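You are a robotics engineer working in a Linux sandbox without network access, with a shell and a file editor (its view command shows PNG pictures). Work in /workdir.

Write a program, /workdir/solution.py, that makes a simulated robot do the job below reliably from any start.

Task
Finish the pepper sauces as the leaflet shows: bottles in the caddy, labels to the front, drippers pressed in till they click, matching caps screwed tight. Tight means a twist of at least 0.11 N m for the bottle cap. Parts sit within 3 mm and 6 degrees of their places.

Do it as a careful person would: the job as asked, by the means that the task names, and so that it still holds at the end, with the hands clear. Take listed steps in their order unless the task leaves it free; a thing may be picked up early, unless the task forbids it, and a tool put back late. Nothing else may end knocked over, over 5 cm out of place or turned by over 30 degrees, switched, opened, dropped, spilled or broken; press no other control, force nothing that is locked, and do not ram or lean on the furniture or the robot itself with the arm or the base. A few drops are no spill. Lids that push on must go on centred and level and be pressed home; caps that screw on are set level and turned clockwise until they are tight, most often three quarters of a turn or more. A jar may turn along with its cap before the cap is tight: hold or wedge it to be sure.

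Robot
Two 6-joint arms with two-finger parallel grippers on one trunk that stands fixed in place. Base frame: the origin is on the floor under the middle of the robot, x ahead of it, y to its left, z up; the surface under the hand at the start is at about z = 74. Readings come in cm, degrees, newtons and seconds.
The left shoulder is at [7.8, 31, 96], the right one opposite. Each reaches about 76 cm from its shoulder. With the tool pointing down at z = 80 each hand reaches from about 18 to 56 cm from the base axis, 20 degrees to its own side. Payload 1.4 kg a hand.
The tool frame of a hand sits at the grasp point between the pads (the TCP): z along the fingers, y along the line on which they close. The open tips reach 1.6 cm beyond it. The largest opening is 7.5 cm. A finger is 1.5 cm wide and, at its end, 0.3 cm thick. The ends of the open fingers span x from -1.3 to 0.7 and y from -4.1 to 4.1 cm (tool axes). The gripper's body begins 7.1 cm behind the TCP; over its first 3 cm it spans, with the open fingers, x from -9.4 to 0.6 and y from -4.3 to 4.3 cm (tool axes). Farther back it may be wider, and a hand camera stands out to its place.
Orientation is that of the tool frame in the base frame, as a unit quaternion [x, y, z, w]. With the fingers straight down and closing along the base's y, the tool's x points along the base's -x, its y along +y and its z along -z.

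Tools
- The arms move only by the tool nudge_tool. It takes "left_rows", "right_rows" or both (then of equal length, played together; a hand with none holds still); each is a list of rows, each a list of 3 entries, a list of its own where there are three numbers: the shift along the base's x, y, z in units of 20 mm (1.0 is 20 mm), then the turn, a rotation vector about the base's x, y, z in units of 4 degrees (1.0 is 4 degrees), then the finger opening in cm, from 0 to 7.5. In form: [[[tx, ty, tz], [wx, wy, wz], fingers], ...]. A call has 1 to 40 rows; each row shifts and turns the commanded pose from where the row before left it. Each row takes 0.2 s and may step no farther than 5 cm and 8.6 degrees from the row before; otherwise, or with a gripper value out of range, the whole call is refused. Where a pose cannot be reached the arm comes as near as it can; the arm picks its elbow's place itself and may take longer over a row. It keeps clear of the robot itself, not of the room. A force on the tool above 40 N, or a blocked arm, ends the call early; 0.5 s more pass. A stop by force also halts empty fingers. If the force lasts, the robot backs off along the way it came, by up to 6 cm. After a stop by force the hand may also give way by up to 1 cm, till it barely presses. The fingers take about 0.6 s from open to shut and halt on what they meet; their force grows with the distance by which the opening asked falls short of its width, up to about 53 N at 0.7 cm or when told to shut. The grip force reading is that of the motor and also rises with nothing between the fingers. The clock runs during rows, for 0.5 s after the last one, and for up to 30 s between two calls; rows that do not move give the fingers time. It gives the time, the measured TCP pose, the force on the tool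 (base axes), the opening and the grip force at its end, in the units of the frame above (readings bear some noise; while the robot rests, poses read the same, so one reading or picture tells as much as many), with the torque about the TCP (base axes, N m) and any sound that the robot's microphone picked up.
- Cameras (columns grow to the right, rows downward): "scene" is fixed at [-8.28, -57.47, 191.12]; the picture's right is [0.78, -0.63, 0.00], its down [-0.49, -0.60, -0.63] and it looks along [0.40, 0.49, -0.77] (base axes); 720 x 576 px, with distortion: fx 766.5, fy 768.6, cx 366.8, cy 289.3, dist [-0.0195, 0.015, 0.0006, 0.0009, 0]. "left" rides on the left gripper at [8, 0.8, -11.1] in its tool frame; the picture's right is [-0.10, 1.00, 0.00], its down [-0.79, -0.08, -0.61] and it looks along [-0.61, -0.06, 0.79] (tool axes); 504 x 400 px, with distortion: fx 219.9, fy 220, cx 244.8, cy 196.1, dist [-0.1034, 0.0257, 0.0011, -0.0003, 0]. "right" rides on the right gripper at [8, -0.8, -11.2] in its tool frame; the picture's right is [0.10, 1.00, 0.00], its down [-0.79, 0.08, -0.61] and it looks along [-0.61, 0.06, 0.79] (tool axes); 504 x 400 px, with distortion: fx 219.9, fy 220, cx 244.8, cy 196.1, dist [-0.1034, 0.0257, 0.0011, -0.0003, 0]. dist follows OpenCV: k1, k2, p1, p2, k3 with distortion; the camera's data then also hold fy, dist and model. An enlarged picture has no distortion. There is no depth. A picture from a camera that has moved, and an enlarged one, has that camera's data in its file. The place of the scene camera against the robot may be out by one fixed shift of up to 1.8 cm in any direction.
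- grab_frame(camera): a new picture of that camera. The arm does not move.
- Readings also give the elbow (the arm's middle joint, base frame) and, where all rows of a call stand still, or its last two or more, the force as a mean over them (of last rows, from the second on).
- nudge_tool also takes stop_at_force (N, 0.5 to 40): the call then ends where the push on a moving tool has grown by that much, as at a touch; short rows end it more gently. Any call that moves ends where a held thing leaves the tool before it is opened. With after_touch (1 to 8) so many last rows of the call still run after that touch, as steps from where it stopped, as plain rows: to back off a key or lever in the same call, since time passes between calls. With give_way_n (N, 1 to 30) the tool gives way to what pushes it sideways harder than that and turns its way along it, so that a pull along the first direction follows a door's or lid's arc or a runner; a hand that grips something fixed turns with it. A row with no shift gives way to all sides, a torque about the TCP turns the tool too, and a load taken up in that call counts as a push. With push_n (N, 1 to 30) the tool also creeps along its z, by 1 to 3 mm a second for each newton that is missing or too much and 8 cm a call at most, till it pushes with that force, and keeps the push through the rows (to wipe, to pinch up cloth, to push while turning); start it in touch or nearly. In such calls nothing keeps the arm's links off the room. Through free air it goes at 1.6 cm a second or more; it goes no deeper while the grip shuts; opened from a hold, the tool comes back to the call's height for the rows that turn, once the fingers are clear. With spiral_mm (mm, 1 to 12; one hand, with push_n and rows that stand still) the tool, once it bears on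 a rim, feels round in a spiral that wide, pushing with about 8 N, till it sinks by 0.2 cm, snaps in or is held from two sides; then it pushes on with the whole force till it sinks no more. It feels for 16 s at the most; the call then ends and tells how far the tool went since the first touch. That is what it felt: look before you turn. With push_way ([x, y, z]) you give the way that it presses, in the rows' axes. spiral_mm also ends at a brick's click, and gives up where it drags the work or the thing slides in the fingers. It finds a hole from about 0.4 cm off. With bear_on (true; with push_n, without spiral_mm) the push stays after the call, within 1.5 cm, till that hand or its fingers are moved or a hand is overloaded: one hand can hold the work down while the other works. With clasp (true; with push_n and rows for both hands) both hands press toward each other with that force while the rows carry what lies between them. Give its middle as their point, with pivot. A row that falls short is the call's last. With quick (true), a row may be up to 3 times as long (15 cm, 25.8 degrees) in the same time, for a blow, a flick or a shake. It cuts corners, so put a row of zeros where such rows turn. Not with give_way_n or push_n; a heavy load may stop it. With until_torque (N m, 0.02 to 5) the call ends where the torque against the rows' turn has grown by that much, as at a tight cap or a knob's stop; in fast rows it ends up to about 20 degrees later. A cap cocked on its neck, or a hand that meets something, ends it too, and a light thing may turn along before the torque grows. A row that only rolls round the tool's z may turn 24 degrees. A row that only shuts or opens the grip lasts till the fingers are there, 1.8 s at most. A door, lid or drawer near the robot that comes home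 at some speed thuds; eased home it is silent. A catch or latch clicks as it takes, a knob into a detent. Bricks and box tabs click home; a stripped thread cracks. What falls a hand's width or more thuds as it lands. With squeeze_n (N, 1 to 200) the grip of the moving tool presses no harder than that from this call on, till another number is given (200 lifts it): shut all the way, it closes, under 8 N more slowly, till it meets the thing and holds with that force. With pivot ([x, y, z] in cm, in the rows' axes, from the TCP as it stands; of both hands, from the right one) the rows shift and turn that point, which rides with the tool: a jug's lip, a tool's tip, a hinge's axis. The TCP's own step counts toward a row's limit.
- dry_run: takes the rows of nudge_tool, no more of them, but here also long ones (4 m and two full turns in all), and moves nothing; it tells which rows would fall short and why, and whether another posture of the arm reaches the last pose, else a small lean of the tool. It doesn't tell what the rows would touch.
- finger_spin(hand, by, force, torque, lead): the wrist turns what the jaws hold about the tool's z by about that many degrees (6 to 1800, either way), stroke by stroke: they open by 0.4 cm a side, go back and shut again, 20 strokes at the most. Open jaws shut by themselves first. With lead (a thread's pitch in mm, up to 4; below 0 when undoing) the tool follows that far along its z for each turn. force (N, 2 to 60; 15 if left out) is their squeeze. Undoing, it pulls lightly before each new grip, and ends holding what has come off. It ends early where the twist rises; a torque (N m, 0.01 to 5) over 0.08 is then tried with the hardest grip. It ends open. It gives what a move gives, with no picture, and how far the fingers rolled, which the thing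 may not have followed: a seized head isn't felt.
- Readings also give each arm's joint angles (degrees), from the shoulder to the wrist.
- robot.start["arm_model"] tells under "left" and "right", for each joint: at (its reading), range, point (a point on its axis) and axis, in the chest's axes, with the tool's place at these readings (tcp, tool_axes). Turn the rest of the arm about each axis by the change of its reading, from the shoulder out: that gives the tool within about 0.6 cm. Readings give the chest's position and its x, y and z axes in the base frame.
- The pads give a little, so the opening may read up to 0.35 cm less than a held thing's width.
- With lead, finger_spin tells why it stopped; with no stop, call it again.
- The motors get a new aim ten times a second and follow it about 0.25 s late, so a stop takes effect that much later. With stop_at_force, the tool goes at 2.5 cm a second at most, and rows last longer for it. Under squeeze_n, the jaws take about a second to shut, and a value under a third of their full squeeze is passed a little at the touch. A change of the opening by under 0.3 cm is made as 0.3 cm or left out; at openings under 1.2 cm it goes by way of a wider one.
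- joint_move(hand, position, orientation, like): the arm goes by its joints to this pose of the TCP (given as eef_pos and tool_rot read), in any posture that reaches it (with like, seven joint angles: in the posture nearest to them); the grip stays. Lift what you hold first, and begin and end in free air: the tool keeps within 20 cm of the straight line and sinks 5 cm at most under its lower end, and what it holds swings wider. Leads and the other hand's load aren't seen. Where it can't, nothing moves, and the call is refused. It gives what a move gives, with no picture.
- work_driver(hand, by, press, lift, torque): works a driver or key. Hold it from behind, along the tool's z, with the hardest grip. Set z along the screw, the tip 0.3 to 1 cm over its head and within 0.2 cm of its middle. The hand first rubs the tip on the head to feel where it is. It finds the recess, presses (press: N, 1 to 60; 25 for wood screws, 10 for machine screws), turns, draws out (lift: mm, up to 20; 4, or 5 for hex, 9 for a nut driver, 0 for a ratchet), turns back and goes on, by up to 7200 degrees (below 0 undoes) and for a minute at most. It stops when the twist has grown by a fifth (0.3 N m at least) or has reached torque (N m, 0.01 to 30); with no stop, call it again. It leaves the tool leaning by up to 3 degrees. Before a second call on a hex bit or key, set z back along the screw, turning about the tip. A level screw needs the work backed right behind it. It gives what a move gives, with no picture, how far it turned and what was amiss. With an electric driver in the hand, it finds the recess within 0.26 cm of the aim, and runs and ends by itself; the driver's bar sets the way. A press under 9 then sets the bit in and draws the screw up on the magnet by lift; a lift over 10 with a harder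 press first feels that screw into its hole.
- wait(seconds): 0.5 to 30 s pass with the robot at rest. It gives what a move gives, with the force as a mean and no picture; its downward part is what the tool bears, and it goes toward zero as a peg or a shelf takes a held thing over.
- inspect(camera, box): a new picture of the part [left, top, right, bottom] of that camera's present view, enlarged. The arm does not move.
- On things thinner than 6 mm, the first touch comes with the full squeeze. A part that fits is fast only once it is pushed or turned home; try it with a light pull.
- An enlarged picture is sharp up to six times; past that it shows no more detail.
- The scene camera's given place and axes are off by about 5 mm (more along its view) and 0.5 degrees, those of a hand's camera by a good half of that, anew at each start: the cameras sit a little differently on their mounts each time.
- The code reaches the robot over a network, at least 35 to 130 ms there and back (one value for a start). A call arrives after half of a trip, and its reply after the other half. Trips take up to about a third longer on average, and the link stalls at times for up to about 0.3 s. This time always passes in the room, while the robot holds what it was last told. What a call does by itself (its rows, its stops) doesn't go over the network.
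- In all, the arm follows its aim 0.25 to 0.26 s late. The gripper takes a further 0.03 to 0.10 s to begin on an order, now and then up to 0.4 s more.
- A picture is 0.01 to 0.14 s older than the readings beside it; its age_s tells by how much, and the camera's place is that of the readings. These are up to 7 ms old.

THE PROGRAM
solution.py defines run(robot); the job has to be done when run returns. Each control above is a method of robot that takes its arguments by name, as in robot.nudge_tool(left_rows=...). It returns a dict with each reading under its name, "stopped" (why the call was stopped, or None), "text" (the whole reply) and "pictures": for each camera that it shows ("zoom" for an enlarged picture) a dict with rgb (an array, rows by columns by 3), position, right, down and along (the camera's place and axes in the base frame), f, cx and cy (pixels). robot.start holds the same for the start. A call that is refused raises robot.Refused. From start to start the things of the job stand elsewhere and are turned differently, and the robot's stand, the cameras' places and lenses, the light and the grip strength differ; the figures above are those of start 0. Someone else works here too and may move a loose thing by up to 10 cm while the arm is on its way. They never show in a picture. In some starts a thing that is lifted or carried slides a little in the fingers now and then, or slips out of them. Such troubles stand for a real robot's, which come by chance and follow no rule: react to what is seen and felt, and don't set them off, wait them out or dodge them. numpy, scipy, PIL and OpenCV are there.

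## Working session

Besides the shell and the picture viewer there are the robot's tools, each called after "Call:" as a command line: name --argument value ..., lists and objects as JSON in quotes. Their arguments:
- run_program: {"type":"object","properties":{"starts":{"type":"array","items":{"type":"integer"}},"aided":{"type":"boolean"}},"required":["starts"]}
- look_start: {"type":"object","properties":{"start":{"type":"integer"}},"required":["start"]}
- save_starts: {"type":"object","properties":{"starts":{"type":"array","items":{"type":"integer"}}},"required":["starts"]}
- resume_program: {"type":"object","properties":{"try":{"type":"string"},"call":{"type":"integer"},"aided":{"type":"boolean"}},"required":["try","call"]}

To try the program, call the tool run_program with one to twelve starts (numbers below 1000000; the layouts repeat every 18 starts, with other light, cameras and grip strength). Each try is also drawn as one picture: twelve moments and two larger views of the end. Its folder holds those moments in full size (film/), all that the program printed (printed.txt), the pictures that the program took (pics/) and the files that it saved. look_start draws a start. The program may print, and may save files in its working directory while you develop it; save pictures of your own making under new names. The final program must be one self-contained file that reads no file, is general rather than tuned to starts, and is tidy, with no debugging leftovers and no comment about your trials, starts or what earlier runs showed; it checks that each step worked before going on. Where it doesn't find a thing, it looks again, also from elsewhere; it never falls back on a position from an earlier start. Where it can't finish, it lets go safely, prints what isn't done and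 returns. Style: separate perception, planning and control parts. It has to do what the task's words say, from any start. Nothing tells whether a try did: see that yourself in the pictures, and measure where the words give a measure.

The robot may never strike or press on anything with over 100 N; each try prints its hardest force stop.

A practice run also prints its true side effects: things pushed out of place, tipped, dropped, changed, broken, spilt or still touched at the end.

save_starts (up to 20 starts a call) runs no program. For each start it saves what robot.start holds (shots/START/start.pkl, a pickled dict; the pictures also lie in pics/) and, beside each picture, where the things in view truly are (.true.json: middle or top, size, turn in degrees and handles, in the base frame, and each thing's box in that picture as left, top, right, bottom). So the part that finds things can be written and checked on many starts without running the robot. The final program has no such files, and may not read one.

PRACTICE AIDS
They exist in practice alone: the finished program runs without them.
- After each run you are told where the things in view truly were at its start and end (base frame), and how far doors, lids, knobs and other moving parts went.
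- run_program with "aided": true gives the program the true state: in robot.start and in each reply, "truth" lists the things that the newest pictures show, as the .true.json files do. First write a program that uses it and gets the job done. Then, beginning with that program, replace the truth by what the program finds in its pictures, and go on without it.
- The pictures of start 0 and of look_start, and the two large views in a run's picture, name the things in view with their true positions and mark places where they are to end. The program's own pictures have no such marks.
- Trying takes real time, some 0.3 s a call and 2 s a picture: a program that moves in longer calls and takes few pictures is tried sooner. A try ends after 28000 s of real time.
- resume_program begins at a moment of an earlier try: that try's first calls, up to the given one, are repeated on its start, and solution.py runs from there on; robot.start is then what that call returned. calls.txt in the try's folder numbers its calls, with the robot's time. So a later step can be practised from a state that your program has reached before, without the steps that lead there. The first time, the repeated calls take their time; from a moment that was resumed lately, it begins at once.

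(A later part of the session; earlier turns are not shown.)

```bash
cd /workdir/dev; cat src/f_job.py
```

```text
# ======================================================================================
# The job: handling the parts, step by step
# ======================================================================================

TIGHT = 0.2         # N m beyond what the arm's own friction reads: nearly twice what the task asks for
COCKED, RUN_IN = 200, 630       # a cap that resists before the first of these turns is cocked; by the second it is due to


class Job(Crew):

    def __init__(self, robot):
        super().__init__(robot)
        self.refused = robot.Refused
        self.home = self.bench = None       # where the caddy stood at first, and where it is worked on

    # ---- taking and leaving ----

    def approach(self, arm, thing, grip, grasp):
        """Bring the open fingers round a thing, looking on the way, and shut them."""
        arm.opening, faced = grip.opening, thing.shape is BOTTLE and thing.front is not None
        self.space.failed.append(thing.pose @ grasp)
        self.move(arm, thing.pose @ grasp @ pose([0, 0, -grip.stops[0]]))
        self.look(arm, thing.base, 3)
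        if np.isinf(self.planner.approach_cost(arm, thing, grip, thing.pose @ grasp)):
            raise Trouble(f"the {thing.name} stands elsewhere than planned for")
        for back in grip.stops[1:]:
            arm.reach(thing.pose @ grasp @ pose([0, 0, -back]), across=0.12, height=0.2 if back < 1 else 0.4, free=back > 0)
            if thing.shape.radius > 4 or back > 2:
                self.look(arm, thing.base)
            if thing.shape.radius < 4 and back < 3 and not self.close_up(arm, thing):
                raise Moved(thing.base)
        arm.reach(thing.pose @ grasp, across=0.12, height=0.18, tries=4, free=thing.shape.kind is not DRIPPER)
        if norm(arm.miss(thing.pose @ grasp, np.zeros(3))[:3]) > 0.9:
            raise Trouble(f"the {arm.side} hand does not get to the {thing.name}")
        if faced and thing.front is None:
            raise Trouble(f"the {thing.name} has been turned")
        if not grip.fits(arm.grip(0, grip.squeeze)):
            raise Trouble(f"the fingers missed the {thing.name}")
        self.space.failed.pop()

    def pick(self, arm, thing, grasp):
        """Lift a thing. A bottle that slides down till the fingers barely hold its body is set back."""
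        self.approach(arm, thing, GRIPS[thing.shape], grasp)
        stand, depth = thing.pose, (arm.pose - thing.pose)[2, 3]
        thing.put(stand, arm)
        arm.load, arm.snapped = thing, False
        arm.line(shifted(arm.pose, 2 * UP), 0.5)
        self.feel_load(arm)
        if thing.shape is BOTTLE and (arm.pose - thing.pose)[2, 3] > depth + 1.0:
            self.land(arm, BOTTLE, stand, 0, 0.5)
            raise Trouble(f"the {thing.name} slid in the fingers")

    def feel_load(self, arm, view=None):
        """Make sure that the load is still held, and see how it lies in the hand."""
        if not arm.holding:
            raise Trouble(f"the {arm.load.name} slipped out")
        if not self.close_up(arm, arm.load, view):
            raise Trouble(f"the {arm.load.name} has shifted in the hand")

    def let_go(self, arm, opening, back):
        arm.relax()
        arm.grip(opening)
        arm.load = None
        self.withdraw(arm, back)

    def withdraw(self, arm, back):
        """Draw back along the fingers, swinging them forward if the arm cannot rise so far."""
        targets = [arm.pose @ pose(rotation=turn([0, -swing, 0])) @ pose([0, 0, -back]) for swing in (0, 8, 16, 24)]
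        arm.toward(max(targets, key=lambda target: min(arm.kinematics.margin(arm.solve(target)), 0)), 1.5)

    def land(self, arm, lie, frame, short, height):
        """Lower the load from a height to its pose on the table, by feel, and leave it."""
        thing, grip = arm.load, GRIPS[arm.load.shape]
        tool = frame @ landing(thing, lie, short)
        arm.reach(shifted(tool, height * UP), across=0.3)
        arm.line(shifted(tool, -0.8 * UP), 0.3, free=False, stop_at_force=10)
        arm.relax()
        thing.put(lie.resting(place_of(arm.pose @ inv(tool) @ frame), yaw_of(arm.pose @ inv(tool) @ frame)))
        thing.shape, thing.astray = lie, bool(thing.shape.lean or lie.lean or short or height > 1)
        self.let_go(arm, grip.opening, grip.stops[0])

    def put_down(self, arm, holder=None, seat=None):
        """Set the load down on the table, with a view to its seat if that is given."""
        thing = arm.load
        lie, frame, short = self.planner.stopover(arm, holder, seat)
        self.move(arm, shifted(frame, 3.5 * UP) @ landing(thing, lie, short))
        if not arm.holding:
            raise Trouble(f"the {thing.name} slipped out")
        self.land(arm, lie, frame, short, 1 if self.close_up(arm, thing) else 3.5)

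    def rescue(self, thing):
        """Carry a small fallen part from an awkward place to open table. Tells whether there is a way to."""
        choice = thing.shape.lean and thing.shape.kind is not BOTTLE and self.planner.rescue(thing)
        if not choice:
            return False
        arm, grip, grasp, frame = choice
        self.approach(arm, thing, grip, grasp)
        thing.put(thing.pose, arm)
        arm.load, tool = thing, frame @ inv(thing.local)
        arm.lift(2)
        self.move(arm, shifted(tool, 2.5 * UP))
        arm.reach(shifted(tool, UP), across=0.3)
        arm.line(shifted(tool, -0.8 * UP), 0.3, free=False, stop_at_force=10)
        thing.put(frame)
        thing.astray = True
        self.let_go(arm, grip.opening, grip.stops[0])
        return True

    def empty_hands(self, keep=None):
        for arm in self.arms:
            if arm.load not in (None, keep):
                self.put_down(arm)

    def fetch(self, thing, holder, seat):
        """Get a thing into a hand that can set it in its seat, which is a function of the labels read.
        Gives the arm and the seat, turned to suit it."""
        self.empty_hands(keep=thing)
        self.bring_caddy_near()
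        for stopovers in range(6):
            if thing.carrier not in self.arms:
                if thing.astray:
                    self.visit(thing)
                    thing.astray = False
                if thing.shape is BOTTLE:
                    self.read_front(thing)
                choice = self.planner.grasp(thing, holder, seat(), 3 * stopovers)
                if choice is None and self.rescue(thing):
                    continue
                if choice is None:
                    self.space.widen()
                    self.visit(thing)
                    raise Trouble(f"the {thing.name} cannot be grasped")
                self.pick(choice[1], thing, choice[2])
            arm = thing.carrier
            chosen = self.planner.seating(arm, holder, seat(), 2 + 3 * stopovers)
            if chosen is not None:
                return arm, chosen
            self.put_down(arm, holder, seat())
        raise Trouble(f"the {thing.name} cannot be brought to its place")

    # ---- the caddy ----

    def slide(self, target):
        """Slide the empty caddy over the table to a pose; tells whether there is a grip for that."""
        caddy, choice = self.scene.caddy, self.planner.slide_grip(target)
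        if choice is None:
            return False
        arm, grip, grasp = choice
        self.approach(arm, caddy, grip, grasp)
        self.home = caddy.pose if self.home is None else self.home
        held = inv(arm.pose) @ caddy.pose
        target = shifted(target, (caddy.pose - target)[2, 3] * UP)
        length = 6 * misfit(target, caddy.pose)
        path = arm.within_reach(glide(caddy.pose, target, np.arange(0.7, length + 1, 0.7) / length) @ inv(held))
        with self.escorting(arm, held):
            arm.follow([arm.joints, *path], free=False)
        self.let_go(arm, grip.opening, grip.stops[0])
        self.look(arm, caddy, 3)
        return True

    @contextlib.contextmanager
    def escorting(self, arm, held):
        """However the moves within end, the caddy has gone along, lying at `held` from the hand."""
        try:
            yield
        finally:
            frame = arm.pose @ held
            self.scene.caddy.put(upright(place_of(frame), yaw_of(frame), self.scene.caddy.pose[2, 3]))

    def bring_caddy_near(self):
        caddy = self.scene.caddy
        if not self.scene.riders(caddy) and (self.bench is None or misfit(self.bench, caddy.pose) > 0.6):
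            self.empty_hands()
            for spot in itertools.islice(self.planner.caddy_spots(), 40):
                if misfit(spot, caddy.pose) < 0.2 or self.slide(spot):
                    break
            self.bench = caddy.pose

    def put_caddy_back(self):
        caddy = self.scene.caddy
        for _ in range(5):
            left, cargo = misfit(self.home, caddy.pose), [thing for thing in self.scene.things if thing.base is caddy]
            choice = left > 0.75 and (self.planner.way_back(caddy.pose, self.home, 0.55, cargo)
                                      or self.planner.way_back(caddy.pose, self.home, left - 0.2, cargo))
            if not choice:
                break
            arm, arm.opening, tool, motion = choice
            self.move(arm, caddy.pose @ tool @ STANDOFF)
            self.look(arm, caddy, 3)
            arm.reach(caddy.pose @ inv(motion[1]) @ tool, across=0.4, height=0.3)
            with self.escorting(arm, inv(tool)):
                arm.push(caddy.pose @ motion @ tool)
            arm.relax()
            arm.line(arm.pose @ STANDOFF, 1.5)
            self.look(arm, caddy, 3)
        if misfit(self.home, caddy.pose) > 0.9:
            raise Trouble("the caddy is not back in its place")

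    # ---- the three steps of the leaflet ----

    def see_seat(self, arm, holder):
        """Measure the held thing and what is to take it; a bottle's neck in the same picture."""
        thing = arm.load
        if holder is self.scene.caddy:
            self.feel_load(arm)
            self.look(arm, holder)
        else:
            view = arm.view(np.vstack([apply(holder.pose, NECK.corners), apply(thing.pose, thing.shape.corners)]), 0.5)
            self.feel_load(arm, view)
            if not self.close_up(arm, holder, view):
                raise Moved(self.scene.caddy)

    def hover(self, arm, holder, entry, height, across):
        """Bring the held thing to where the shoulder alone will lower it to `entry`, a pose on the holder.
        Tells whether a picture then bears that out."""
        thing = arm.load

        def aim():
            point = apply(thing.local, thing.shape.bottom)
            return shifted(holder.pose @ entry, -arm.arc(point) * height) @ inv(thing.local), point

        way = arm.arc(aim()[1])
        arm.reach(*aim(), across=across, height=0.3, tries=10, way=way)
        self.see_seat(arm, holder)
        miss = arm.miss(*aim())
        return norm(miss[:2] + way[:2] * miss[2]) < 0.12

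    @staticmethod
    def has_entered(thing, holder, seat):
        return (thing.pose - holder.pose @ seat)[2, 3] < ENTRY[thing.shape] - 0.35 and apart(thing.pose, holder.pose @ seat) < 0.8

    def insert(self, arm, holder, seat, depth=np.inf):
        """Lower the held thing toward its seat, by at most `depth` from where it begins to go in.
        A camera is least sure of distance, so if the thing catches it is tried nearer and farther."""
        thing = arm.load
        entry, heights = shifted(seat, ENTRY[thing.shape] * UP), HOVERS[thing.shape]
        self.move(arm, shifted(holder.pose @ entry, heights[0] * UP) @ inv(thing.local))
        self.look(arm, self.scene.caddy, 3)
        self.hover(arm, holder, entry, heights[1], 0.25)
        self.hover(arm, holder, entry, heights[2], 0.12)
        ahead = about_z(heading_of(arm.pose) - yaw_of(holder.pose))[:, 0]
        for nudge in (0, 0, -0.15, 0.15):
            any(self.hover(arm, holder, shifted(entry, nudge * ahead), heights[3], 0.07) for _ in range(3))
            point = apply(thing.local, thing.shape.bottom)
            arm.sink((thing.pose - holder.pose @ entry)[2, 3] + min(depth, ENTRY[thing.shape]), point)
            arm.relax()
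            self.see_seat(arm, holder)
            if self.has_entered(thing, holder, seat) or (arm.snapped and thing.shape is DRIPPER):
                return
            arm.jog(arm.dip(-0.6, point))
        raise Trouble(f"the {thing.name} does not go into its place")

    def press_home(self, dripper):
        """Press a dripper that stands loose in its bottle till it clicks. The fingers close round its spout, so that their
        tips bear on its flange and cannot slide past. Gives the arm that did."""
        choice = self.planner.easiest(dripper, SPOUT_GRIP)
        if choice is None:
            raise Trouble("the dripper is out of reach for pressing")
        arm, grasp = choice
        arm.snapped = False
        try:
            self.approach(arm, dripper, SPOUT_GRIP, grasp)
            arm.press(place_of(inv(grasp)))
            self.let_go(arm, SPOUT_GRIP.opening, 4)
        finally:
            dripper.clicked = arm.snapped
        if not dripper.clicked:
            raise Trouble("the dripper did not click")
        return arm

    def check_seated(self, thing, arm):
        """Make sure by sight, if need be from elsewhere, that a part sits where it belongs."""
        tried = []
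        for _ in range(3):
            if arm is None or tried:
                arm = self.visit(thing, tried=tried)
            view = arm.view(apply(thing.pose, thing.shape.corners), 2.5)
            tried.append(view.eye)
            if thing.shape is not BOTTLE:
                self.close_up(arm, thing.carrier, view)
            if self.close_up(arm, thing, view) and abs((thing.local - thing.seat)[2, 3]) < 0.9:
                return
        if thing.shape is DRIPPER and not thing.clicked:
            thing.forget()
        raise Trouble(f"the {thing.name} does not sit in its place")

    def set_bottle(self, colour):
        caddy, bottle, arm = self.scene.caddy, self.scene.bottles[colour], None
        if bottle.carrier is not caddy:
            arm, seat = self.fetch(bottle, caddy, lambda: self.scene.pocket(colour))
            self.insert(arm, caddy, seat, 1.1)
            arm.line(shifted(caddy.pose @ seat, -1.2 * UP) @ inv(bottle.local), 0.4, free=False, stop_at_force=10)
            if (bottle.pose - caddy.pose @ seat)[2, 3] > 0.9:
                raise Trouble(f"the {bottle.name} sticks in its pocket")
            bottle.sit(caddy, seat)
            self.let_go(arm, 5.4, 8)
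            self.look(arm, caddy)
        self.check_seated(bottle, arm)

    def set_dripper(self, colour):
        scene, bottle, seat, arm = self.scene, self.scene.bottles[colour], pose(BOTTLE_TOP * UP), None
        begun = scene.riders(bottle) + [thing for thing in scene.drippers if thing.carrier in self.arms]
        spare = [thing for thing in scene.drippers if thing.known and thing.carrier in (scene.rest, None)]
        if not begun + spare:
            raise Trouble("no dripper is left")
        dripper = begun[0] if begun else min(spare, key=lambda thing: (self.planner.grasp(thing, bottle, seat) or [np.inf])[0])
        if dripper.carrier is not bottle:
            arm, seat = self.fetch(dripper, bottle, lambda: seat)
            try:
                self.insert(arm, bottle, seat)
                arm.press(place_of(dripper.local))
            finally:
                if arm.snapped or self.has_entered(dripper, bottle, seat):     # pulling at it now might lift the bottle
                    dripper.sit(bottle, seat)
                    dripper.clicked = arm.snapped
                    self.let_go(arm, GRIPS[DRIPPER].opening, 4)
            if dripper.carrier is not bottle:
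                raise Trouble("the dripper slid off its bottle")
        self.check_seated(dripper, arm)
        if not dripper.clicked:
            self.check_seated(dripper, self.press_home(dripper))

    def set_cap(self, colour):
        bottle, cap = self.scene.bottles[colour], self.scene.caps[colour]
        if cap.carrier is not bottle:
            arm, seat = self.fetch(cap, bottle, lambda: pose(CAP_LOOSE * UP))
            try:
                self.insert(arm, bottle, seat)
            finally:
                if self.has_entered(cap, bottle, seat):    # its thread may have caught
                    cap.sit(bottle, seat)
                    self.let_go(arm, GRIPS[CAP].opening, 4)
        self.check_seated(cap, self.tighten(cap))

    def tighten(self, cap):
        """Turn a cap clockwise, stroke by stroke, till it resists. Gives the arm that did."""
        choice, grip = self.planner.stroke(cap), GRIPS[CAP]
        if choice is None:
            raise Trouble(f"the {cap.name} is out of reach for turning")
        arm, tilt, headings = choice
        first, middle, last = headings[[0, len(headings) // 2, -1]]

        def at(heading, swing=0, back=0):
            return hand_pose(apply(cap.pose, grip.point), heading, tilt + swing) @ pose([0, 0, -back])

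        def centre(*where):
            arm.reach(at(*where), across=0.15)
            if not self.close_up(arm, cap):
                raise Moved(self.scene.caddy)
            return cap.pose

        arm.opening = grip.opening
        self.move(arm, at(middle, 15, 6))
        self.look(arm, self.scene.caddy, 3)
        centre(middle, 15, 3.5)
        centre(middle)
        start = centre(first)
        idle = np.interp(np.arange(len(headings)), *arm.sweep(at(headings)))
        end, resisted = centre(last), 0
        for stroke in range(1300 // int(first - last)):
            cap.put(start, cap.carrier)     # the readings' error turns with the wrist, so the cap seems to move along a stroke
            start = centre(first)
            drift = place_of(end - start) if stroke == 0 else drift
            arm.reach(at(first), across=0.1)
            if not grip.fits(arm.grip(0, grip.squeeze)):
                raise Trouble(f"the fingers missed the {cap.name}")
            steps, twists = arm.sweep(shifted(at(headings), np.linspace(-0.7 * UP, drift - 0.7 * UP, len(headings))), idle, TIGHT)
            cap.turned += first - headings[steps[-1]]
            arm.relax()
            arm.grip(grip.opening)
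            resisted = resisted + 1 if twists[-1] >= TIGHT else 0
            if resisted > (cap.turned < RUN_IN):
                break
        arm.line(at(middle))
        self.withdraw(arm, 4)
        if not resisted or cap.turned < COCKED:
            raise Trouble(f"the {cap.name} " + ("sits cocked" if resisted else "does not get tight"))
        cap.sit(cap.carrier, pose(CAP_TIGHT * UP))
        return arm

    # ---- seeing it through ----

    def back_off(self, arm):
        """Get a hand, with what it still holds, clear of the things round it."""
        arm.relax()
        if arm.load is not None and not arm.holding:
            arm.load.forget()
            arm.load = None
        if arm.load is None and arm.opening == 0:
            arm.grip(min(max(arm.width + 1.6, 4), OPEN))
        if arm.load is not None and arm.load.shape is BOTTLE:     # it may be in a pocket
            arm.lift(max(TABLE + CADDY_TOP + GRIPS[BOTTLE].point[2] + 1.5 - arm.pose[2, 3], 0))
        for _ in range(3):
            if self.space.clearance(arm, arm.joints[None], arm.width, arm.load)[0] > 1.2 and arm.pose[2, 3] > TABLE + 5:
                break
            if arm.load is None:
                self.withdraw(arm, 3.5)
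            else:
                arm.lift(2.5)

    def recover(self, trouble):
        """Get the hands clear after a step that failed, and forget where a thing was that has got away."""
        self.space.failed += [arm.pose for arm in self.arms if arm.stopped]
        for arm in self.arms:
            self.back_off(arm)
        if isinstance(trouble, Moved):
            self.find_again(trouble.thing)

    def attempt(self, *steps):
        """Do some steps, and start them over if one fails. Tells whether they are done."""
        for _ in range(6):
            try:
                for step in steps:
                    step()
                return True
            except (Trouble, self.refused) as trouble:
                print("Starting over:", trouble)
                with contextlib.suppress(Trouble, self.refused):
                    self.recover(trouble)
        return False

    def finish(self):
        self.empty_hands()
        for arm in self.arms:
            self.park(arm)

    def assemble(self):
        """Go through the leaflet's steps, each for all three sauces. Gives what is not done."""
        stages = {"set the {} bottle in the caddy": self.set_bottle, "press a dripper into the {} bottle": self.set_dripper,
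                  "screw the {} cap tight": self.set_cap}
        undone = [text.format(colour) for text in stages for colour in COLOURS]
        if self.attempt(self.survey):
            for text, step in stages.items():
                parts = self.scene.caps if step == self.set_cap else self.scene.bottles
                colours = sorted(COLOURS, key=lambda colour: self.planner.remoteness(parts[colour]) if parts[colour].known else 0)
                for colour in colours * 2:
                    if text.format(colour) in undone and self.attempt(self.search, functools.partial(step, colour)):
                        undone.remove(text.format(colour))
                if any(text.format(colour) in undone for colour in COLOURS):
                    break
        return undone

    def do(self):
        """Gives the steps that are not done."""
        undone = self.assemble()
        self.attempt(self.empty_hands)
        if self.home is not None and not self.attempt(self.search, self.put_caddy_back):
            undone.append("put the caddy back")
        if not self.attempt(self.finish):
            undone.append("take the hands clear")
        return undone


def run(robot):
    undone = Job(robot).do()
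    print("Not done: " + "; ".join(undone) if undone else "The pepper sauces are finished.")
```

```bash
cd /workdir/dev; cat src/b_scene.py; cat exp_w.py; cat trace.py | head -120
```

```text
def seeds(view, thing, known):
    """Places at which the picture shows a large enough patch of the thing's colour with table round it,
    and none of the known things."""
    mask, wood = np.uint8(view.mask(thing.colour) & (view.blind == 0)), view.mask("wood")
    for other in known:
        if other.colour == thing.colour:
            mask[cv2.dilate(view.silhouette(other.shape, other.pose), np.ones((5, 5))) > 0] = 0
    mask = cv2.morphologyEx(cv2.morphologyEx(mask, cv2.MORPH_OPEN, np.ones((2, 2))), cv2.MORPH_CLOSE, np.ones((5, 5)))
    count, labels, stats, middles = cv2.connectedComponentsWithStats(mask)
    found = []
    for label in range(1, count):
        frame = thing.shape.resting(view.on_level(middles[label], TABLE + (thing.shape.middle - thing.shape.bottom)[2]))
        area = stats[label, cv2.CC_STAT_AREA]
        if area > 15 and 15 < frame[0, 3] < 80 and abs(frame[1, 3]) < 65:
            share = area / max(view.silhouette(thing.shape, frame, glass=0).sum(), 1)
            near, far = (cv2.dilate(np.uint8(labels == label), np.ones((size, size))) for size in (5, 13))
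            if 0.2 < share < 3 and wood[far > near].mean() > 0.25:
                found.append((abs(np.log(share / 0.8)), frame))
    return [frame for _, frame in sorted(found, key=lambda seed: seed[0])[:3]]


def share_of(view, mask, points, others=()):
    """The share of the points that lie on the mask, of those in plain sight, and the share in plain sight."""
    values, seen = view.lookup(mask, points)[0], view.in_sight(points, others)
    return values[seen].sum() / max(seen.sum(), 1), seen.mean()


def coverage(view, thing, frame, others):
    """How well a thing's colour fills its outline, but for labels and the like, and keeps within it; at most 1.
    A thing that is mostly hidden gets the benefit of the doubt where it is known to be."""
    inside, mask = view.silhouette(thing.shape, frame, glass=0), view.mask(thing.colour)
    distance = norm(apply(frame, thing.shape.middle) - view.eye)
    band = np.ones((2 * int(0.8 * view.f / max(distance, 8)) + 1,) * 2)
    around = (cv2.dilate(inside, band) > inside) & (view.blind == 0)
    for other in others:
        around &= view.silhouette(*other) == 0
    shown = (inside > 0) & ~view.hidden(thing.shape, frame, others)
    if shown.sum() < 0.2 * inside.sum() + 20:
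        return 0.5 if thing.known and apart(frame, thing.pose) < 1.5 else 0.0
    return min(mask[shown].mean() / (0.9 if thing.shape.kind is CAP else 0.7), 1) - mask[around].sum() / (around.sum() + 1)


def hollow_score(view, shape, frame):
    """How well the end of a cap that faces the camera agrees with its pose: the open end is dark within its rim."""
    own = frame @ shape.tipping
    eye, circle_points = apply(inv(own), view.eye), about_z(np.arange(0, 360, 15))[..., 0]
    is_open, end = eye[2] < CAP.middle[2], (eye[2] > CAP.middle[2]) * CAP_TOP * UP
    if shape.kind is not CAP or abs(eye[2] - end[2]) < 0.15 * norm(eye):
        return 0.0
    rim, inside = (view.lookup(view.tint[..., 2], apply(own, end + radius * circle_points))[0] for radius in (1.29, 1.0))
    return np.clip(np.median(rim - inside) - 0.2, -0.15, 0.15) * (1 if is_open else -1)


class Scene:
    """Where the parts are, as last seen."""

    def __init__(self):
        self.caddy, self.rest = Thing("caddy", CADDY, "brown"), Thing("dripper rest", REST, "brown")
        self.bottles = {colour: Thing(colour + " bottle", BOTTLE, colour) for colour in COLOURS}
        self.caps = {colour: Thing(colour + " cap", CAP, colour) for colour in COLOURS}
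        self.drippers = [Thing("dripper", DRIPPER, "white") for _ in COLOURS]
        self.things = [self.caddy, *self.bottles.values(), self.rest, *self.drippers, *self.caps.values()]
        for slot, dripper in enumerate(self.drippers, -1):
            dripper.sit(self.rest, pose([slot * REST_PITCH, 0, REST_TOP]))
        self.near_edge = 60.0

    def loose(self):
        return [thing for thing in self.things if thing.known and thing.carrier is None]

    def missing(self):
        return [thing for thing in self.things if thing.local is None and thing.sought < 2]

    def riders(self, carrier):
        return [thing for thing in self.things if thing.carrier is carrier]

    def pocket(self, colour):
        """Where a bottle belongs in the caddy's frame, with its label toward the caddy's strip; None till the label is found."""
        place, front = pose([(COLOURS.index(colour) - 1) * POCKET_PITCH, 0, POCKET_FLOOR]), self.bottles[colour].front
        return None if front is None else self.caddy.front @ place @ inv(front)

    def around(self, thing, frame):
        """The shapes and poses of what may hide a thing that stands at `frame`."""
        nearby = [(other.shape, other.pose) for other in self.things
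                  if other is not thing and other.known and not other.rides_on(thing)]
        riding = [(rider.shape, frame @ rider.local) for rider in self.riders(thing)]
        riding += [(top.shape, frame @ rider.local @ top.local) for rider in self.riders(thing) for top in self.riders(rider)]
        return riding + [(shape, at) for shape, at in nearby if apart(at, frame) < shape.radius + thing.shape.radius + 14]

    def gap(self, shape, frame, ignore=()):
        """How far a shape at each of some upright poses stays from the loose things."""
        points = np.vstack([apply(other.pose, other.shape.cloud) for other in self.loose() if other not in ignore])
        out = np.abs(apply(inv(frame), points)[..., :2]) - shape.foot[:, :2].max(0)
        return norm(np.maximum(out, 0), axis=-1).min(-1)

    def examine(self, view, thing, guess, radius, yaws, lean):
        """The best fit of an upright thing near a guess, for a camera whose lean is in doubt by `lean`.
        Its `score` tells how well its colour fills its outline. The caddy is fitted together with the bottles in it."""
        shape, mask = thing.shape, view.mask(thing.colour)
        bottles = self.riders(thing) if shape is CADDY else []
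        whole = laden_caddy(tuple(round(bottle.seat[0, 3], 1) for bottle in bottles)) if bottles else shape
        shift = max(1.0, np.radians(lean) * norm(place_of(guess) - view.eye))
        slack = np.array([shift, shift, shift, lean + 1.5, lean + 1.5, 6 if shape.period else 0.1])

        def others(frame):
            return self.around(thing, frame)[len(bottles):]

        def fitted(frame, outline=None):
            if outline is not None:
                fit = fit_edges(view, shape, frame, slack, self.around(thing, frame), outline)
                frame = fit.frame
            if outline is None or bottles:
                fit = fit_edges(view, whole, frame, slack, others(frame))
            fit.score = coverage(view, thing, fit.frame, self.around(thing, fit.frame))
            return fit

        def matched(frame, across, depth):
            return fitted(match_edges(view, whole, frame, across, depth, others(frame)))

        def merit(fit):
            return fit.merit() - 0.03 * (radius < 2) * apart(fit.frame, guess)

        matches = [match_mask(view, shape, guess @ spun(yaw), mask, radius, self.around(thing, guess)) for yaw in yaws]
        fits = [fitted(frame, mask) for frame, score in sorted(matches, key=lambda match: -match[1])[:3] if score > 0.1]
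        best = max(fits, key=merit, default=Fit(guess))
        if thing.known and radius < 5 and not best.sure:
            best = max(best, matched(guess, 1.5, 1.0), key=merit)
        start = levelled(best.frame if radius > 2 else guess, shape.middle)
        for yaw in (0, -10, 10, -20, 20)[:5 if shape is BOTTLE else 1]:
            if best.score > 0.4 and (best.share < 0.86 or yaw == 0):
                best = max(best, matched(start @ spun(yaw), 1.0, 1.0), key=merit)
        if shape is CADDY and best.score > 0.4:
            best = max(best, fitted(match_pockets(view, best.frame, self.around(thing, best.frame))), key=merit)
            start = best.frame
            for lengthwise in (-1.2, 1.2, -2.4, 2.4, -3.6, 3.6)[:2 if radius < 2 else 6]:
                best = max(best, matched(start @ pose([lengthwise, 0, 0]), 0.7, 0.7), key=merit)
        return best

    def identify(self, view, thing, guess, radius, lean):
        """The best fit of a thing that may lie any way up. The thing takes on that lie."""
        pixel, found = view.project(apply(guess, thing.shape.middle)), []
        for shape in LIES[thing.shape.kind]:
            thing.shape, place = shape, view.on_level(pixel, TABLE + (shape.middle - shape.bottom)[2])
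            fits = [self.examine(view, thing, shape.resting(place), radius, range(0, shape.period or 1, 15), lean)]
            if shape.period == 360:
                fits.append(self.examine(view, thing, fits[0].frame @ spun(180), 3, (0,), lean))
            found += [(fit.merit() + hollow_score(view, shape, fit.frame), shape, fit) for fit in fits]
        _, thing.shape, fit = max(found, key=lambda one: one[0])
        return fit

    def track_held(self, view, thing, hand):
        """The best fit of a held thing, which may have slid between the pads and pivoted about them.
        While it is all but hidden, it is taken to lie as it did."""
        others = [other for other in self.around(thing, thing.pose) if other[0] is not REST]
        if len(visible_edges(view, thing.shape, thing.pose, others)[0]) < 50:
            return Fit(thing.pose, 0.5)
        slack = np.array([0.4, 0.12, 0.4, 1, 3, 1])
        best = fit_edges(view, thing.shape, thing.pose, slack, others, axes=hand)
        for radius, pivot in itertools.product((0.9, 2.5), (0, 4, -4, 9, -9, 15, -15, 23, -23, 32, -32)):
            start = hand @ pose(rotation=turn([0, pivot, 0])) @ thing.local
            fit = fit_edges(view, thing.shape, match_edges(view, thing.shape, start, radius, radius / 2, others), slack, others, axes=hand)
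            if fit.share > best.share + 0.04 * bool(pivot) and fit.count > max(0.7 * best.count, 30):
                best = fit
            if best.share > (0.88 if radius < 1 and abs(pivot) < 20 else 0.7):
                break
        if thing.shape is not BOTTLE:
            return best
        # A bottle's long edges look the same however far it has slid, so its colour has to tell.
        evidence = np.where(view.hidden(BOTTLE, best.frame, others), 0, 2.0 * view.mask(thing.colour) - 1)
        evidence /= view.silhouette(BOTTLE, best.frame, glass=0).sum() + 1
        starts = best.frame @ pose(-1.35 * UP), *(thing.pose @ pose(np.outer(np.arange(0, 2.8, 0.3), -UP)))
        fits = [best, *(fit_edges(view, BOTTLE, start, slack, others, axes=hand) for start in starts)]
        return max(fits, key=lambda fit: fit.share + (evidence * view.silhouette(BOTTLE, fit.frame, glass=0)).sum() + 0.03 * (fit is best))

    def track_standing(self, view, thing):
        """The best fit of a thing that stands close before the hand. Of a bottle with a dripper in it
        little shows but faint glass, so that is kept to the height that its pocket gives it."""
        others = [other for other in self.around(thing, thing.pose) if other[0] is not REST]
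        if not any(rider.shape is DRIPPER for rider in self.riders(thing)):
            shape = DRIPPER_HEAD if thing.shape is DRIPPER else thing.shape
            fits = []
            for across, depth in ((0.9, 0.5), (1.6, 1.4)):
                guess = match_edges(view, shape, thing.pose, across, depth, others)
                fits.append(fit_edges(view, shape, guess, np.array([0.3, 0.3, 0.3, 0.5, 0.5, 1]), others))
                if fits[0].share > 0.7:
                    break
            return fits[-1] if fits[-1].share > fits[0].share + 0.1 else fits[0]
        others = [other for other in others if other[0] is not DRIPPER or apart(other[1], thing.pose) > 2]
        guess = match_edges(view, PLUGGED, thing.pose, 0.9, 0.25, others)
        neck, level = (apply(frame, BOTTLE_TOP * UP) for frame in (guess, thing.carrier.pose @ thing.seat))
        guess = shifted(guess, view.on_level(view.project(neck), level[2]) - neck)
        return fit_edges(view, PLUGGED, guess, np.array([0.3, 0.3, 0.03, 0.5, 0.5, 1]), others)

    def stands_free(self, view, thing, frame):
        """Whether the table shows round the foot of a thing, as it does not round a drawing or a part of another."""
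        ring = thing.shape.foot * (1 + 1.2 / np.abs(thing.shape.foot).max(0).clip(0.1))
        wood, seen = share_of(view, view.mask("wood"), apply(frame, ring), [(thing.shape, frame), *self.around(thing, frame)])
        middle = apply(frame, thing.shape.middle)
        inside = [(np.abs(apply(inv(other.pose), middle)[:2]) < other.shape.foot[:, :2].max(0) + 0.5).all()
                  for other in self.loose() if other is not thing]
        return wood > 0.45 and seen > 0.1 and not any(inside)

    def shows_drippers(self, view, frame):
        """Whether white shows where the drippers on a rest would be. The caddy's shadow can look much like a bare one."""
        heads = [apply(frame @ rider.seat, DRIPPER_HEAD.cloud) for rider in self.riders(self.rest)]
        white = cv2.dilate(np.uint8(view.mask("white")), np.ones((7, 7)))
        return not heads or share_of(view, white, np.vstack(heads))[0] > 0.3

    def bears_out(self, view, thing, fit, anew, doubt):
        """Whether a fit is that of a thing on the table, for a camera whose height is in doubt by so much.
        More is asked of a thing that is found anew."""
        leeway = (0.08 if fit.sure else 0.04) * norm(place_of(fit.frame) - view.eye) + 3 * doubt
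        if tilt_of(fit.frame) > 12 or abs(apply(fit.frame, thing.shape.bottom)[2] - TABLE) > leeway:
            return False
        if anew and (fit.share < (0.78 if thing.astray and not thing.sought else 0.68) or not self.stands_free(view, thing, fit.frame)):
            return False
        if anew and thing is self.rest and not thing.sought and not self.shows_drippers(view, fit.frame):
            return False
        unmistakable = not anew and fit.share > 0.85 and fit.count > 200 and fit.score > 0.2
        return fit.sure or unmistakable or (fit.score > 0.55 and fit.share > 0.55 and fit.count > 30)

    def face_points(self, thing, side):
        """Where a bottle's label or the caddy's strip would be if this side were its front, and the way it faces."""
        patch = grid(np.linspace(-10, 10, 30), [-4], [1.8, 2.5, 3.2]) if thing is self.caddy else grid(
            np.linspace(-1.1, 1.1, 7), [-2], np.linspace(4.3, 7.2, 9))
        frame = thing.pose @ spun(side * thing.shape.period)
        return apply(frame, patch), -frame[:3, 1]

    def read_faces(self, view, thing):
        """Add what a picture shows of a bottle's label or of the caddy's strip."""
        others = self.around(thing, thing.pose)
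        for side in range(len(thing.faces)):
            points, normal = self.face_points(thing, side)
            toward = view.eye - points.mean(0)
            if normal @ toward > 0.2 * norm(toward):
                paper, seen = share_of(view, view.mask("paper"), points, others)
                plain = share_of(view, view.mask(thing.colour), points, others)[0]
                thing.faces[side] += (seen > 0.4) * seen * (int(paper > 0.4) - int(paper < 0.15 and plain > 0.4))


def _do3(s):
    s.attempt(s.survey)
    arm=s.arms[0]
    for tilt,r in ((10,[45.7,0,100]),(20,[40,10,100])):
        H=np.arange(35,-98,-4); T=hand_pose(np.array(r,float)-[2,-2,0],H,tilt+8)
        try:
            s.move(arm,T[0])
            for k in range(2):
                arm.reach(T[0],across=0.15); arm.sweep(T); arm.relax()
        except Trouble as t: LOG(t)
    s.attempt(lambda:s.set_bottle('red')); s.attempt(lambda:s.set_dripper('red'))
    return ['study']
Job.do=_do3


# ---- development tracing (not part of the final program) ----
import time as _time; _t0=_time.time()
import pickle as _pk, collections as _co, traceback as _tb, builtins as _bi
from PIL import Image as _Im
np.set_printoptions(precision=2,suppress=True,linewidth=200)
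_log=open('log.txt','w'); _S=dict(n=0,calls=0,clock=0,job=None,text='',truth={},force=None); _ring=_co.deque(maxlen=10)
def LOG(*a): _bi.print('[%d %.0f]'%(_S['calls'],_time.time()-_t0),*a,file=_log,flush=True)
_said=set()
def print(*a):
    LOG('PRINT',*a); t=' '.join(str(x) for x in a)[:110]
    if t not in _said and len(_said)<5: _said.add(t); _bi.print(t)
def _draw(view,shape,frame,others,name):
    im=view.rgb.copy()
    im[cv2.morphologyEx(view.blind,cv2.MORPH_GRADIENT,np.ones((2,2),np.uint8))>0]=(90,90,255)
    for p in view.project(apply(frame,visible_edges(view,shape,frame,others)[0])): cv2.circle(im,(int(round(p[0])),int(round(p[1]))),0,(0,255,255),-1)
    cv2.putText(im,name,(4,14),0,0.5,(255,255,255),1); return im
def _nm(s):
    return [k for k,v in globals().items() if v is s and k.isupper()] or ['LIES[%s][%d]'%(_nm(s.kind)[0],LIES[s.kind].index(s))]
def _dump():
    while _ring:
        n,view,shape,guess,fit,others,wood,vf=_ring.popleft(); view.frame=vf
        nm=_nm(shape)
        _Im.fromarray(_draw(view,shape,fit.frame,others,'%d sh%.2f'%(n,fit.share))).save('v%04d.jpg'%n,quality=90)
        _pk.dump(dict(rgb=cv2.imencode('.png',view.rgb)[1],f=view.f,centre=view.centre,frame=view.frame,blind=cv2.imencode('.png',view.blind)[1],wood=wood,T=fit.frame,guess=guess,shape=nm,others=[(_nm(s),f) for s,f in others]),open('k%04d.pkl'%n,'wb'))
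_last={}
_fe=fit_edges
def fit_edges(view,shape,guess,slack,others=(),*a,**k):
    f=_fe(view,shape,guess,slack,others,*a,**k); _last.update(view=view,shape=shape,guess=guess,fit=f,others=others); return f
def _note(arm,view,shape,guess,fit,others):
    _S['n']+=1; _ring.append((_S['n'],view,shape,guess,fit,others,arm.wood if arm else None,view.frame))
    if ALL: _dump()
ALL=False
_ex=Scene.examine
def _examine(self,view,thing,guess,*a):
    f=_ex(self,view,thing,guess,*a); arm=min(_S['job'].arms,key=lambda a:norm(place_of(a.pose@a.mount)-view.eye))
    _note(arm,view,thing.shape,guess,f,self.around(thing,f.frame))
    LOG('  v%d examine'%_S['n'],arm.side[0],thing.name+(' L%d'%thing.shape.lean if thing.shape.lean else ''),'r%.1f sc %.2f sh %.2f n %d'%(a[0],f.score,f.share,f.count),'at',place_of(f.frame),'moved',place_of(f.frame-guess),'yaw %.1f tilt %.1f'%(yaw_of(f.frame),tilt_of(f.frame)),'err',arm.error.round(1))
    return f
Scene.examine=_examine
_cu=Crew.close_up
for _n in ('track_held','track_standing'):
    def _mk(f):
        def g(*a): r=f(*a); _last['fit']=r; return r
        return g
    setattr(Scene,_n,_mk(getattr(Scene,_n)))
def _close(self,arm,thing,*a,**k):
    g=thing.pose; ok=_cu(self,arm,thing,*a,**k); f=_last['fit']; _note(arm,_last['view'],_last['shape'],g,f,_last['others'])
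    held=thing.carrier is arm
    LOG('  v%d close'%_S['n'],thing.name,'held' if held else '',ok,'sh %.2f n %d'%(f.share,f.count),'moved',place_of(f.frame-g),'turn',turn_of(f.frame@inv(g)).round(1),'tilt %.1f'%tilt_of(f.frame),'local',place_of(thing.local))
    return ok
Crew.close_up=_close
_tk=Arm.take
def _take(self,reply):
    _tk(self,reply); _S['clock']=reply['clock']; _S['force']=np.array(reply[self.side+'_force'])
    ex=[l[:140] for l in reply['text'].split('\n') if 'heard' in l]
    if reply['stopped'] or ex: LOG('    reply',(reply['stopped'] or '')[:70],ex,'force',_S['force'],'width',self.width)
Arm.take=_take
def _wrap(cls,name,show=lambda self,r,*a,**k:'',before=False):
    f=getattr(cls,name)
    def g(self,*a,**k):
        if before: LOG(name,*[getattr(x,'name',getattr(x,'side',x if isinstance(x,str) else '')) for x in a])
        r=f(self,*a,**k); s=show(self,r,*a,**k)
        if s: LOG('   ',name,s)
        return r
    setattr(cls,name,g)
def _hp(T): return '%s h%.0f t%.0f'%(place_of(T).round(1),wrap(heading_of(T)),tilt_of(T))
for _n in 'press_home rescue survey put_caddy_back set_bottle set_dripper set_cap tighten pick put_down slide read_front visit find_again insert check_seated finish'.split(): _wrap(Job,_n,before=True)
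_wrap(Crew,'travel',lambda s,r,arm,T:arm.side[0]+' '+_hp(T)+' miss %s'%arm.miss(T,np.zeros(3))[:3])
_wrap(Arm,'settle',lambda s,r,T,point=(0,0,0),**k:'' if r else 'missed %s'%s.miss(T,np.array(point,float)))
_wrap(Arm,'grip',lambda s,r,*a:'%s -> %.2f at %s'%(a,r,_hp(s.pose)))
_wrap(Arm,'sweep',lambda s,r,T,*a,**k:'%d %s miss %s F %s'%(r[0][-1],' '.join('%.0f'%(100*t) for t in r[1]),s.miss(T[r[0][-1]],np.zeros(3)),_S['force']))
_wrap(Job,'tighten',lambda s,r,c:'TURNED %.0f'%c.turned)
_wrap(Planner,'way_back',lambda s,r,A,T,tol,ig:tol!=0.45 and 'from %s %.0f goal %s %.0f '%(place_of(s.scene.caddy.pose),yaw_of(s.scene.caddy.pose),place_of(T),yaw_of(T))+(r and '%s %s by %s %.0f'%(r[0].side,_hp(s.scene.caddy.pose@r[2]),place_of(r[3][-1]),yaw_of(r[3][-1])) or 'none'))
_sk=Arm.sink
def _sink(s,d,p):
    z=s.pose[2,3]; c=_S['calls']; _sk(s,d,p); LOG('    SINK %s want %.2f got %.2f calls %d F %s'%(s.load.name,d,z-s.pose[2,3],_S['calls']-c,s.force))
Arm.sink=_sink
_pr=Arm.press
def _press(s,p):
    T=s.pose; c=_S['calls']; r=_pr(s,p); LOG('    PRESS',r,'calls',_S['calls']-c,'F',s.force,'moved',-s.miss(T,p),'t%.0f'%tilt_of(T)); return r
Arm.press=_press
_wrap(Arm,'push',lambda s,r,T:'miss %s F %s'%(s.miss(T[-1],FINGERTIP*UP),s.force))
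_hv=Job.hover
def _hover(s,arm,holder,entry,h,a):
    c=_S['calls']; r=_hv(s,arm,holder,entry,h,a); th=arm.load; d=apply(th.pose,th.shape.bottom)-apply(holder.pose@entry,th.shape.bottom); w=arm.arc(apply(th.local,th.shape.bottom))
    LOG('    HOVER %s h%.2f %s calls %d at entry %s z %.2f tilt %.1f'%(th.name,h,r,_S['calls']-c,((d+w*d[2])@about_z(heading_of(arm.pose)))[:2],d[2],tilt_of(th.pose))); return r
Job.hover=_hover
_he=Job.has_entered
def _ent(th,holder,entry):
    r=_he(th,holder,entry); LOG('    ENTERED',th.name,r,place_of(th.pose-holder.pose@entry),'tilt %.1f'%tilt_of(th.pose))
    if not r: _dump()
    return r
Job.has_entered=staticmethod(_ent)
_cal=Arm.calibrate
def _calib(s):
    n=len(s.stands); _cal(s)
    if len(s.stands)>n: LOG('    calibrate',s.side,s.calibrated,place_of(s.mount-s.given_mount),[len(x) for x in s.sightings],['%.4f'%consensus(x)[1] for x in s.sightings if x])
Arm.calibrate=_calib
_wrap(Scene,'shows_drippers',lambda s,r,*a:str(r))
_wrap(Scene,'read_faces',lambda s,r,v,t:str(t.faces))
_wrap(Job,'survey',lambda s,r:'edge %.1f'%s.scene.near_edge)
_wrap(Planner,'grasp',lambda s,r,t,*a:r and '%.1f %s %s'%(r[0],r[1].side,_hp(t.pose@r[2])))
_wrap(Planner,'stopover',lambda s,r,*a:'L%d %s %.0f short %.0f'%(r[0].lean,place_of(r[1]),yaw_of(r[1]),r[2]))
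_wrap(Scene,'identify',lambda s,r,v,t,*a:'%s L%d sh %.2f sc %.2f'%(t.name,t.shape.lean,r.share,r.score))
_wrap(Planner,'stroke',lambda s,r,t:r and '%s t%.0f %.0f %.0f'%(r[0].side,r[1],r[2][0],r[2][-1]))
_wrap(Planner,'slide_grip',lambda s,r,T:'to %s %.0f strain %.1f '%(place_of(T),yaw_of(T),s.strain(T))+(r and '%s %s'%(r[0].side,_hp(s.scene.caddy.pose@r[2])) or 'none'))
_rec=Job.recover
def _recover(self,t): LOG('RECOVER',t,''.join(_tb.format_list(_tb.extract_tb(t.__traceback__)[1:])).count('\n') and [f.name+':%d'%f.lineno for f in _tb.extract_tb(t.__traceback__) if f.name!='g']); _dump(); return _rec(self,t)
Job.recover=_recover
_ji=Job.__init__
def _init(self,robot):
    _S['job']=self
    class P:
        start=robot.start; Refused=robot.Refused
        def __getattr__(_,n):
            def call(**k):
                _S['calls']+=1; return getattr(robot,n)(**k)
            return call
```

```bash
cd /workdir/dev; sed -n 120,200p trace.py; cat src/e_looking.py | sed -n 1,180p
```

```text
            return call
    _ji(self,P())
Job.__init__=_init
_run=run
def run(robot):
    try: _run(robot)
    except Exception:
        LOG(_tb.format_exc()); _dump(); raise
    finally: _bi.print('wall %.0f cpu %.0f fits %d'%(_time.time()-_t0,_time.process_time(),_S['n']))
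_sd=Arm.send
def _send(s,aims,*a,**k):
    j0=s.joints; r=_sd(s,aims,*a,**k)
    if aims and np.abs(aims[-1]-s.joints).max()>4 and not s.snapped or np.abs(s.lead).max()>6: LOG('    LAG',s.side,'from',j0.round(0),'aim',aims[-1].round(0) if aims else '','got',s.joints.round(0),'F',s.force,'tw',s.twist,s.stopped,[l for l in _S['text'].split('\n') if not re.match(r'(left|right|clock|chest)',l)][:3])
    return r
Arm.send=_send
import re
_tk2=Arm.take
def _take2(s,reply): _S['text']=reply['text']; _tk2(s,reply)
Arm.take=_take2
_wl=open('wrench.txt','w')
_sd2=Arm.send
def _send2(s,aims,sense=None,*a,**k):
    j0,l0=s.joints,s.lead
    try: return _sd2(s,aims,sense,*a,**k)
    finally:
        import sys as _sys
        f=_sys._getframe(1); names=[]
        while f and len(names)<4:
            if not f.f_code.co_name.startswith(('_','g','<')) or f.f_code.co_name=='grip': names.append(f.f_code.co_name)
            f=f.f_back
        _bi.print(repr((_S['calls'],s.side,names,s.load.name if s.load else None,s.stopped is not None,[np.round(x,3).tolist() for x in (j0,l0,aims[-1] if aims else j0+l0,s.joints,s.lead,_S['w'][s.side])])),file=_wl,flush=True)
Arm.send=_send2
_S['w']={}
_tk3=Arm.take
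def _take3(s,reply): _S['w'][s.side]=np.r_[reply[s.side+'_force'],reply[s.side+'_torque']]; _tk3(s,reply)
Arm.take=_take3


STANDS = (((27, 30, 102), 0, 6), ((30, 14, 102), 0, 18), ((30, 30, 102), 0, 28), ((36, 20, 104), -25, 25),
          ((26, 8, 102), 30, 15), ((32, 32, 104), 20, 20))      # for the left hand: place, heading and tilt


class Crew:
    """Both arms with their cameras. One arm works at a time, while the other is parked."""

    def __init__(self, robot):
        self.arms = [Arm(robot, "left"), Arm(robot, "right")]
        self.scene = Scene()
        self.space = Space(self.scene, self.arms)
        self.planner = Planner(self.scene, self.space, self.arms)

    # ---- getting about ----

    def park(self, arm):
        if norm(place_of(arm.pose - arm.parking)) > 3:
            self.travel(arm, arm.parking)

    def travel(self, arm, target):
        for _ in range(2):
            path = self.space.way(arm, target)
            if path is None:
                raise Trouble(f"the {arm.side} arm has no clear way")
            arm.follow(path)
            if norm(place_of(arm.pose - target)) < 3:
                return
        self.space.failed.append(target)
        raise Trouble(f"the {arm.side} arm falls short")

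    def move(self, arm, target):
        self.park(self.arms[arm is self.arms[0]])
        self.travel(arm, target)

    def take_stand(self, arm, place, heading, tilt):
        self.move(arm, hand_pose(np.multiply(place, [1, arm.outward, 1]), heading * arm.outward, tilt))
        arm.calibrate()

    # ---- measuring ----

    def measure(self, arm, thing, reaches, guess=None, yaws=(-20, 0, 20)):
        """Fit a loose thing round where it is believed to be, reaching farther while the fit is poor.
        Tells whether it is there."""
        scene, guess, found = self.scene, thing.pose if guess is None else guess, []
        for rider in scene.things:
            if rider.seated and rider.base is thing:
                rider.local = rider.seat

        def examine(frame, reach):
            view = arm.view(apply(frame, thing.shape.corners), reach + 1)
            if thing.astray and reach > 2:
                return scene.identify(view, thing, frame, reach, arm.lean_doubt), view
            return scene.examine(view, thing, frame, reach, yaws if thing.shape.period and reach > 2 else (0,), arm.lean_doubt), view

        expected = thing.shape
        for reach in reaches:
            thing.shape = expected
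            fit, view = examine(guess, reach)
            if reach > 2 and fit.score > 0.45 and not (reach < 5 and fit.sure):
                fit, view = examine(fit.frame, 0.6)
            found.append((fit, view, thing.shape))
            if fit.sure:
                break
        fit, view, thing.shape = max(found, key=lambda one: one[0].merit() - 0.01 * apart(one[0].frame, guess))
        if not scene.bears_out(view, thing, fit, not thing.known or apart(fit.frame, guess) > 5, np.sqrt(arm.doubt[5, 5])):
            thing.shape = expected
            return False
        stayed = thing.known and not thing.astray and apart(fit.frame, thing.pose) < 3.5
        if thing.shape.kind is BOTTLE and not (stayed and abs(wrap(yaw_of(fit.frame) - yaw_of(thing.pose))) < 25):
            thing.faces[:] = 0
        place = place_of(thing.shape.resting(place_of(thing.pose if stayed else fit.frame)))
        thing.put(levelled(arm.learn(fit, place, thing.doubt if stayed else 99), thing.shape.middle))
        thing.doubt, thing.sought = 0.3 + 0.03 * norm(place - arm.pose[:3, 3]) + np.sqrt(arm.doubt[3, 3]), 0
        view.frame = arm.pose @ arm.mount
        if thing.shape in (BOTTLE, CADDY):
            scene.read_faces(view, thing)
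        return True

    def close_up(self, arm, thing, view=None):
        """Refine the pose of a thing that is held, or close before the hand. Tells whether it is there."""
        view = view or arm.view(apply(thing.pose, thing.shape.corners), 1)
        fit = self.scene.track_held(view, thing, arm.pose) if thing.carrier is arm else self.scene.track_standing(view, thing)
        if fit.share < 0.45 or (thing.seated and apart(fit.frame, thing.carrier.pose @ thing.seat) > (1.6 if fit.share > 0.8 else 0.9)):
            return False
        thing.put(fit.frame, thing.carrier)
        return True

    # ---- searching ----

    def scan(self, arm, before=None):
        """Look for the missing things in a wide view from where the hand is."""
        view = arm.view()
        for thing in self.scene.missing():
            view.frame = arm.pose @ arm.mount
            period = thing.shape.period
            for seed in seeds(view, thing, [other for other in self.scene.things if other.known]):
                if before is not None:
                    seed = seed @ spun(yaw_of(before) - period / 2)
                if self.measure(arm, thing, [5 if period < 180 else 8], seed, range(0, period, 15)):
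                    break

    def search(self, before=None):
        """Look from one stand after another till nothing is missing."""
        scene = self.scene
        for stands in (STANDS[:3], STANDS[3:]):
            for arm in self.arms:
                for stand in stands:
                    if scene.missing():
                        self.take_stand(arm, *stand)
                        self.scan(arm, before)
        missing = scene.missing()
        for thing in missing:
            thing.sought += 1
        if missing:
            raise Trouble("not found: " + ", ".join(thing.name for thing in missing))
        self.space.fence()

    def look(self, arm, thing, radius=0.6):
        """Measure a loose thing. If it is not where it was, the step has to start over."""
        before = thing.pose
        if not self.measure(arm, thing, [reach for reach in (0.6, 3, 11) if reach >= radius]):
            raise Moved(thing)
        if apart(before, thing.pose) > 4.5:
            self.space.fence()
            raise Trouble(f"the {thing.name} has been moved")

    def find_again(self, thing):
        before, faces = thing.pose, thing.faces.copy()
        thing.forget()
        self.scan(min(self.arms, key=lambda arm: apart(arm.pose, before)), before)
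        self.search(before)
        if thing is self.scene.caddy:
            thing.faces = faces

    def visit(self, thing, faces=False, tried=()):
        """Look at a thing from a good point of view; gives the arm that did."""
        views = [(*self.planner.vantage(arm, thing, faces, tried), arm) for arm in self.arms]
        cost, tool, arm = min(views, key=lambda view: view[0] + apart(view[2].pose, thing.pose) / 20)
        if not np.isfinite(cost):
            raise Trouble(f"no view of the {thing.name}")
        if arm.load is None:
            arm.opening = OPEN
        self.move(arm, tool)
        arm.calibrate()
        self.look(arm, thing.base, 3)
        return arm

    def read_front(self, thing):
        """Look at a bottle or at the caddy from further sides, to make out which is its front. Tells whether that is clear."""
        tried = []
        while thing.front is None and len(tried) < 4:
            arm = self.visit(thing, True, tried)
            tried.append(place_of(arm.pose @ arm.mount))
        if thing.front is None and (thing.faces.max() < -0.5 or thing.faces.max() > 0.5):
            thing.faces[:] = 0
        return thing.front is not None

    def survey(self):
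        """Find all the parts and the table's near edge."""
        scene = self.scene
        for arm in self.arms:
            arm.calibrate()
            self.travel(arm, arm.parking)
        for arm in self.arms:
            arm.calibrate()
        self.search()
        for arm, stand in itertools.product(self.arms, STANDS[1:]):
            if not arm.calibrated:
                self.take_stand(arm, *stand)
        for thing in (*scene.bottles.values(), scene.rest, *scene.caps.values(), scene.caddy):
            arm = self.visit(thing)
        nearest = min(apply(thing.pose, thing.shape.foot)[:, 0].min() for thing in scene.loose())
        self.move(arm, hand_pose([30, 10 * arm.outward, 102], 0, 10))
        scene.near_edge = table_edge(arm.view(), nearest - 1)
        self.space.taken = self.space.occupied()
        self.space.fence()
        if not self.read_front(scene.caddy):
            raise Trouble("the front of the caddy cannot be made out")
```

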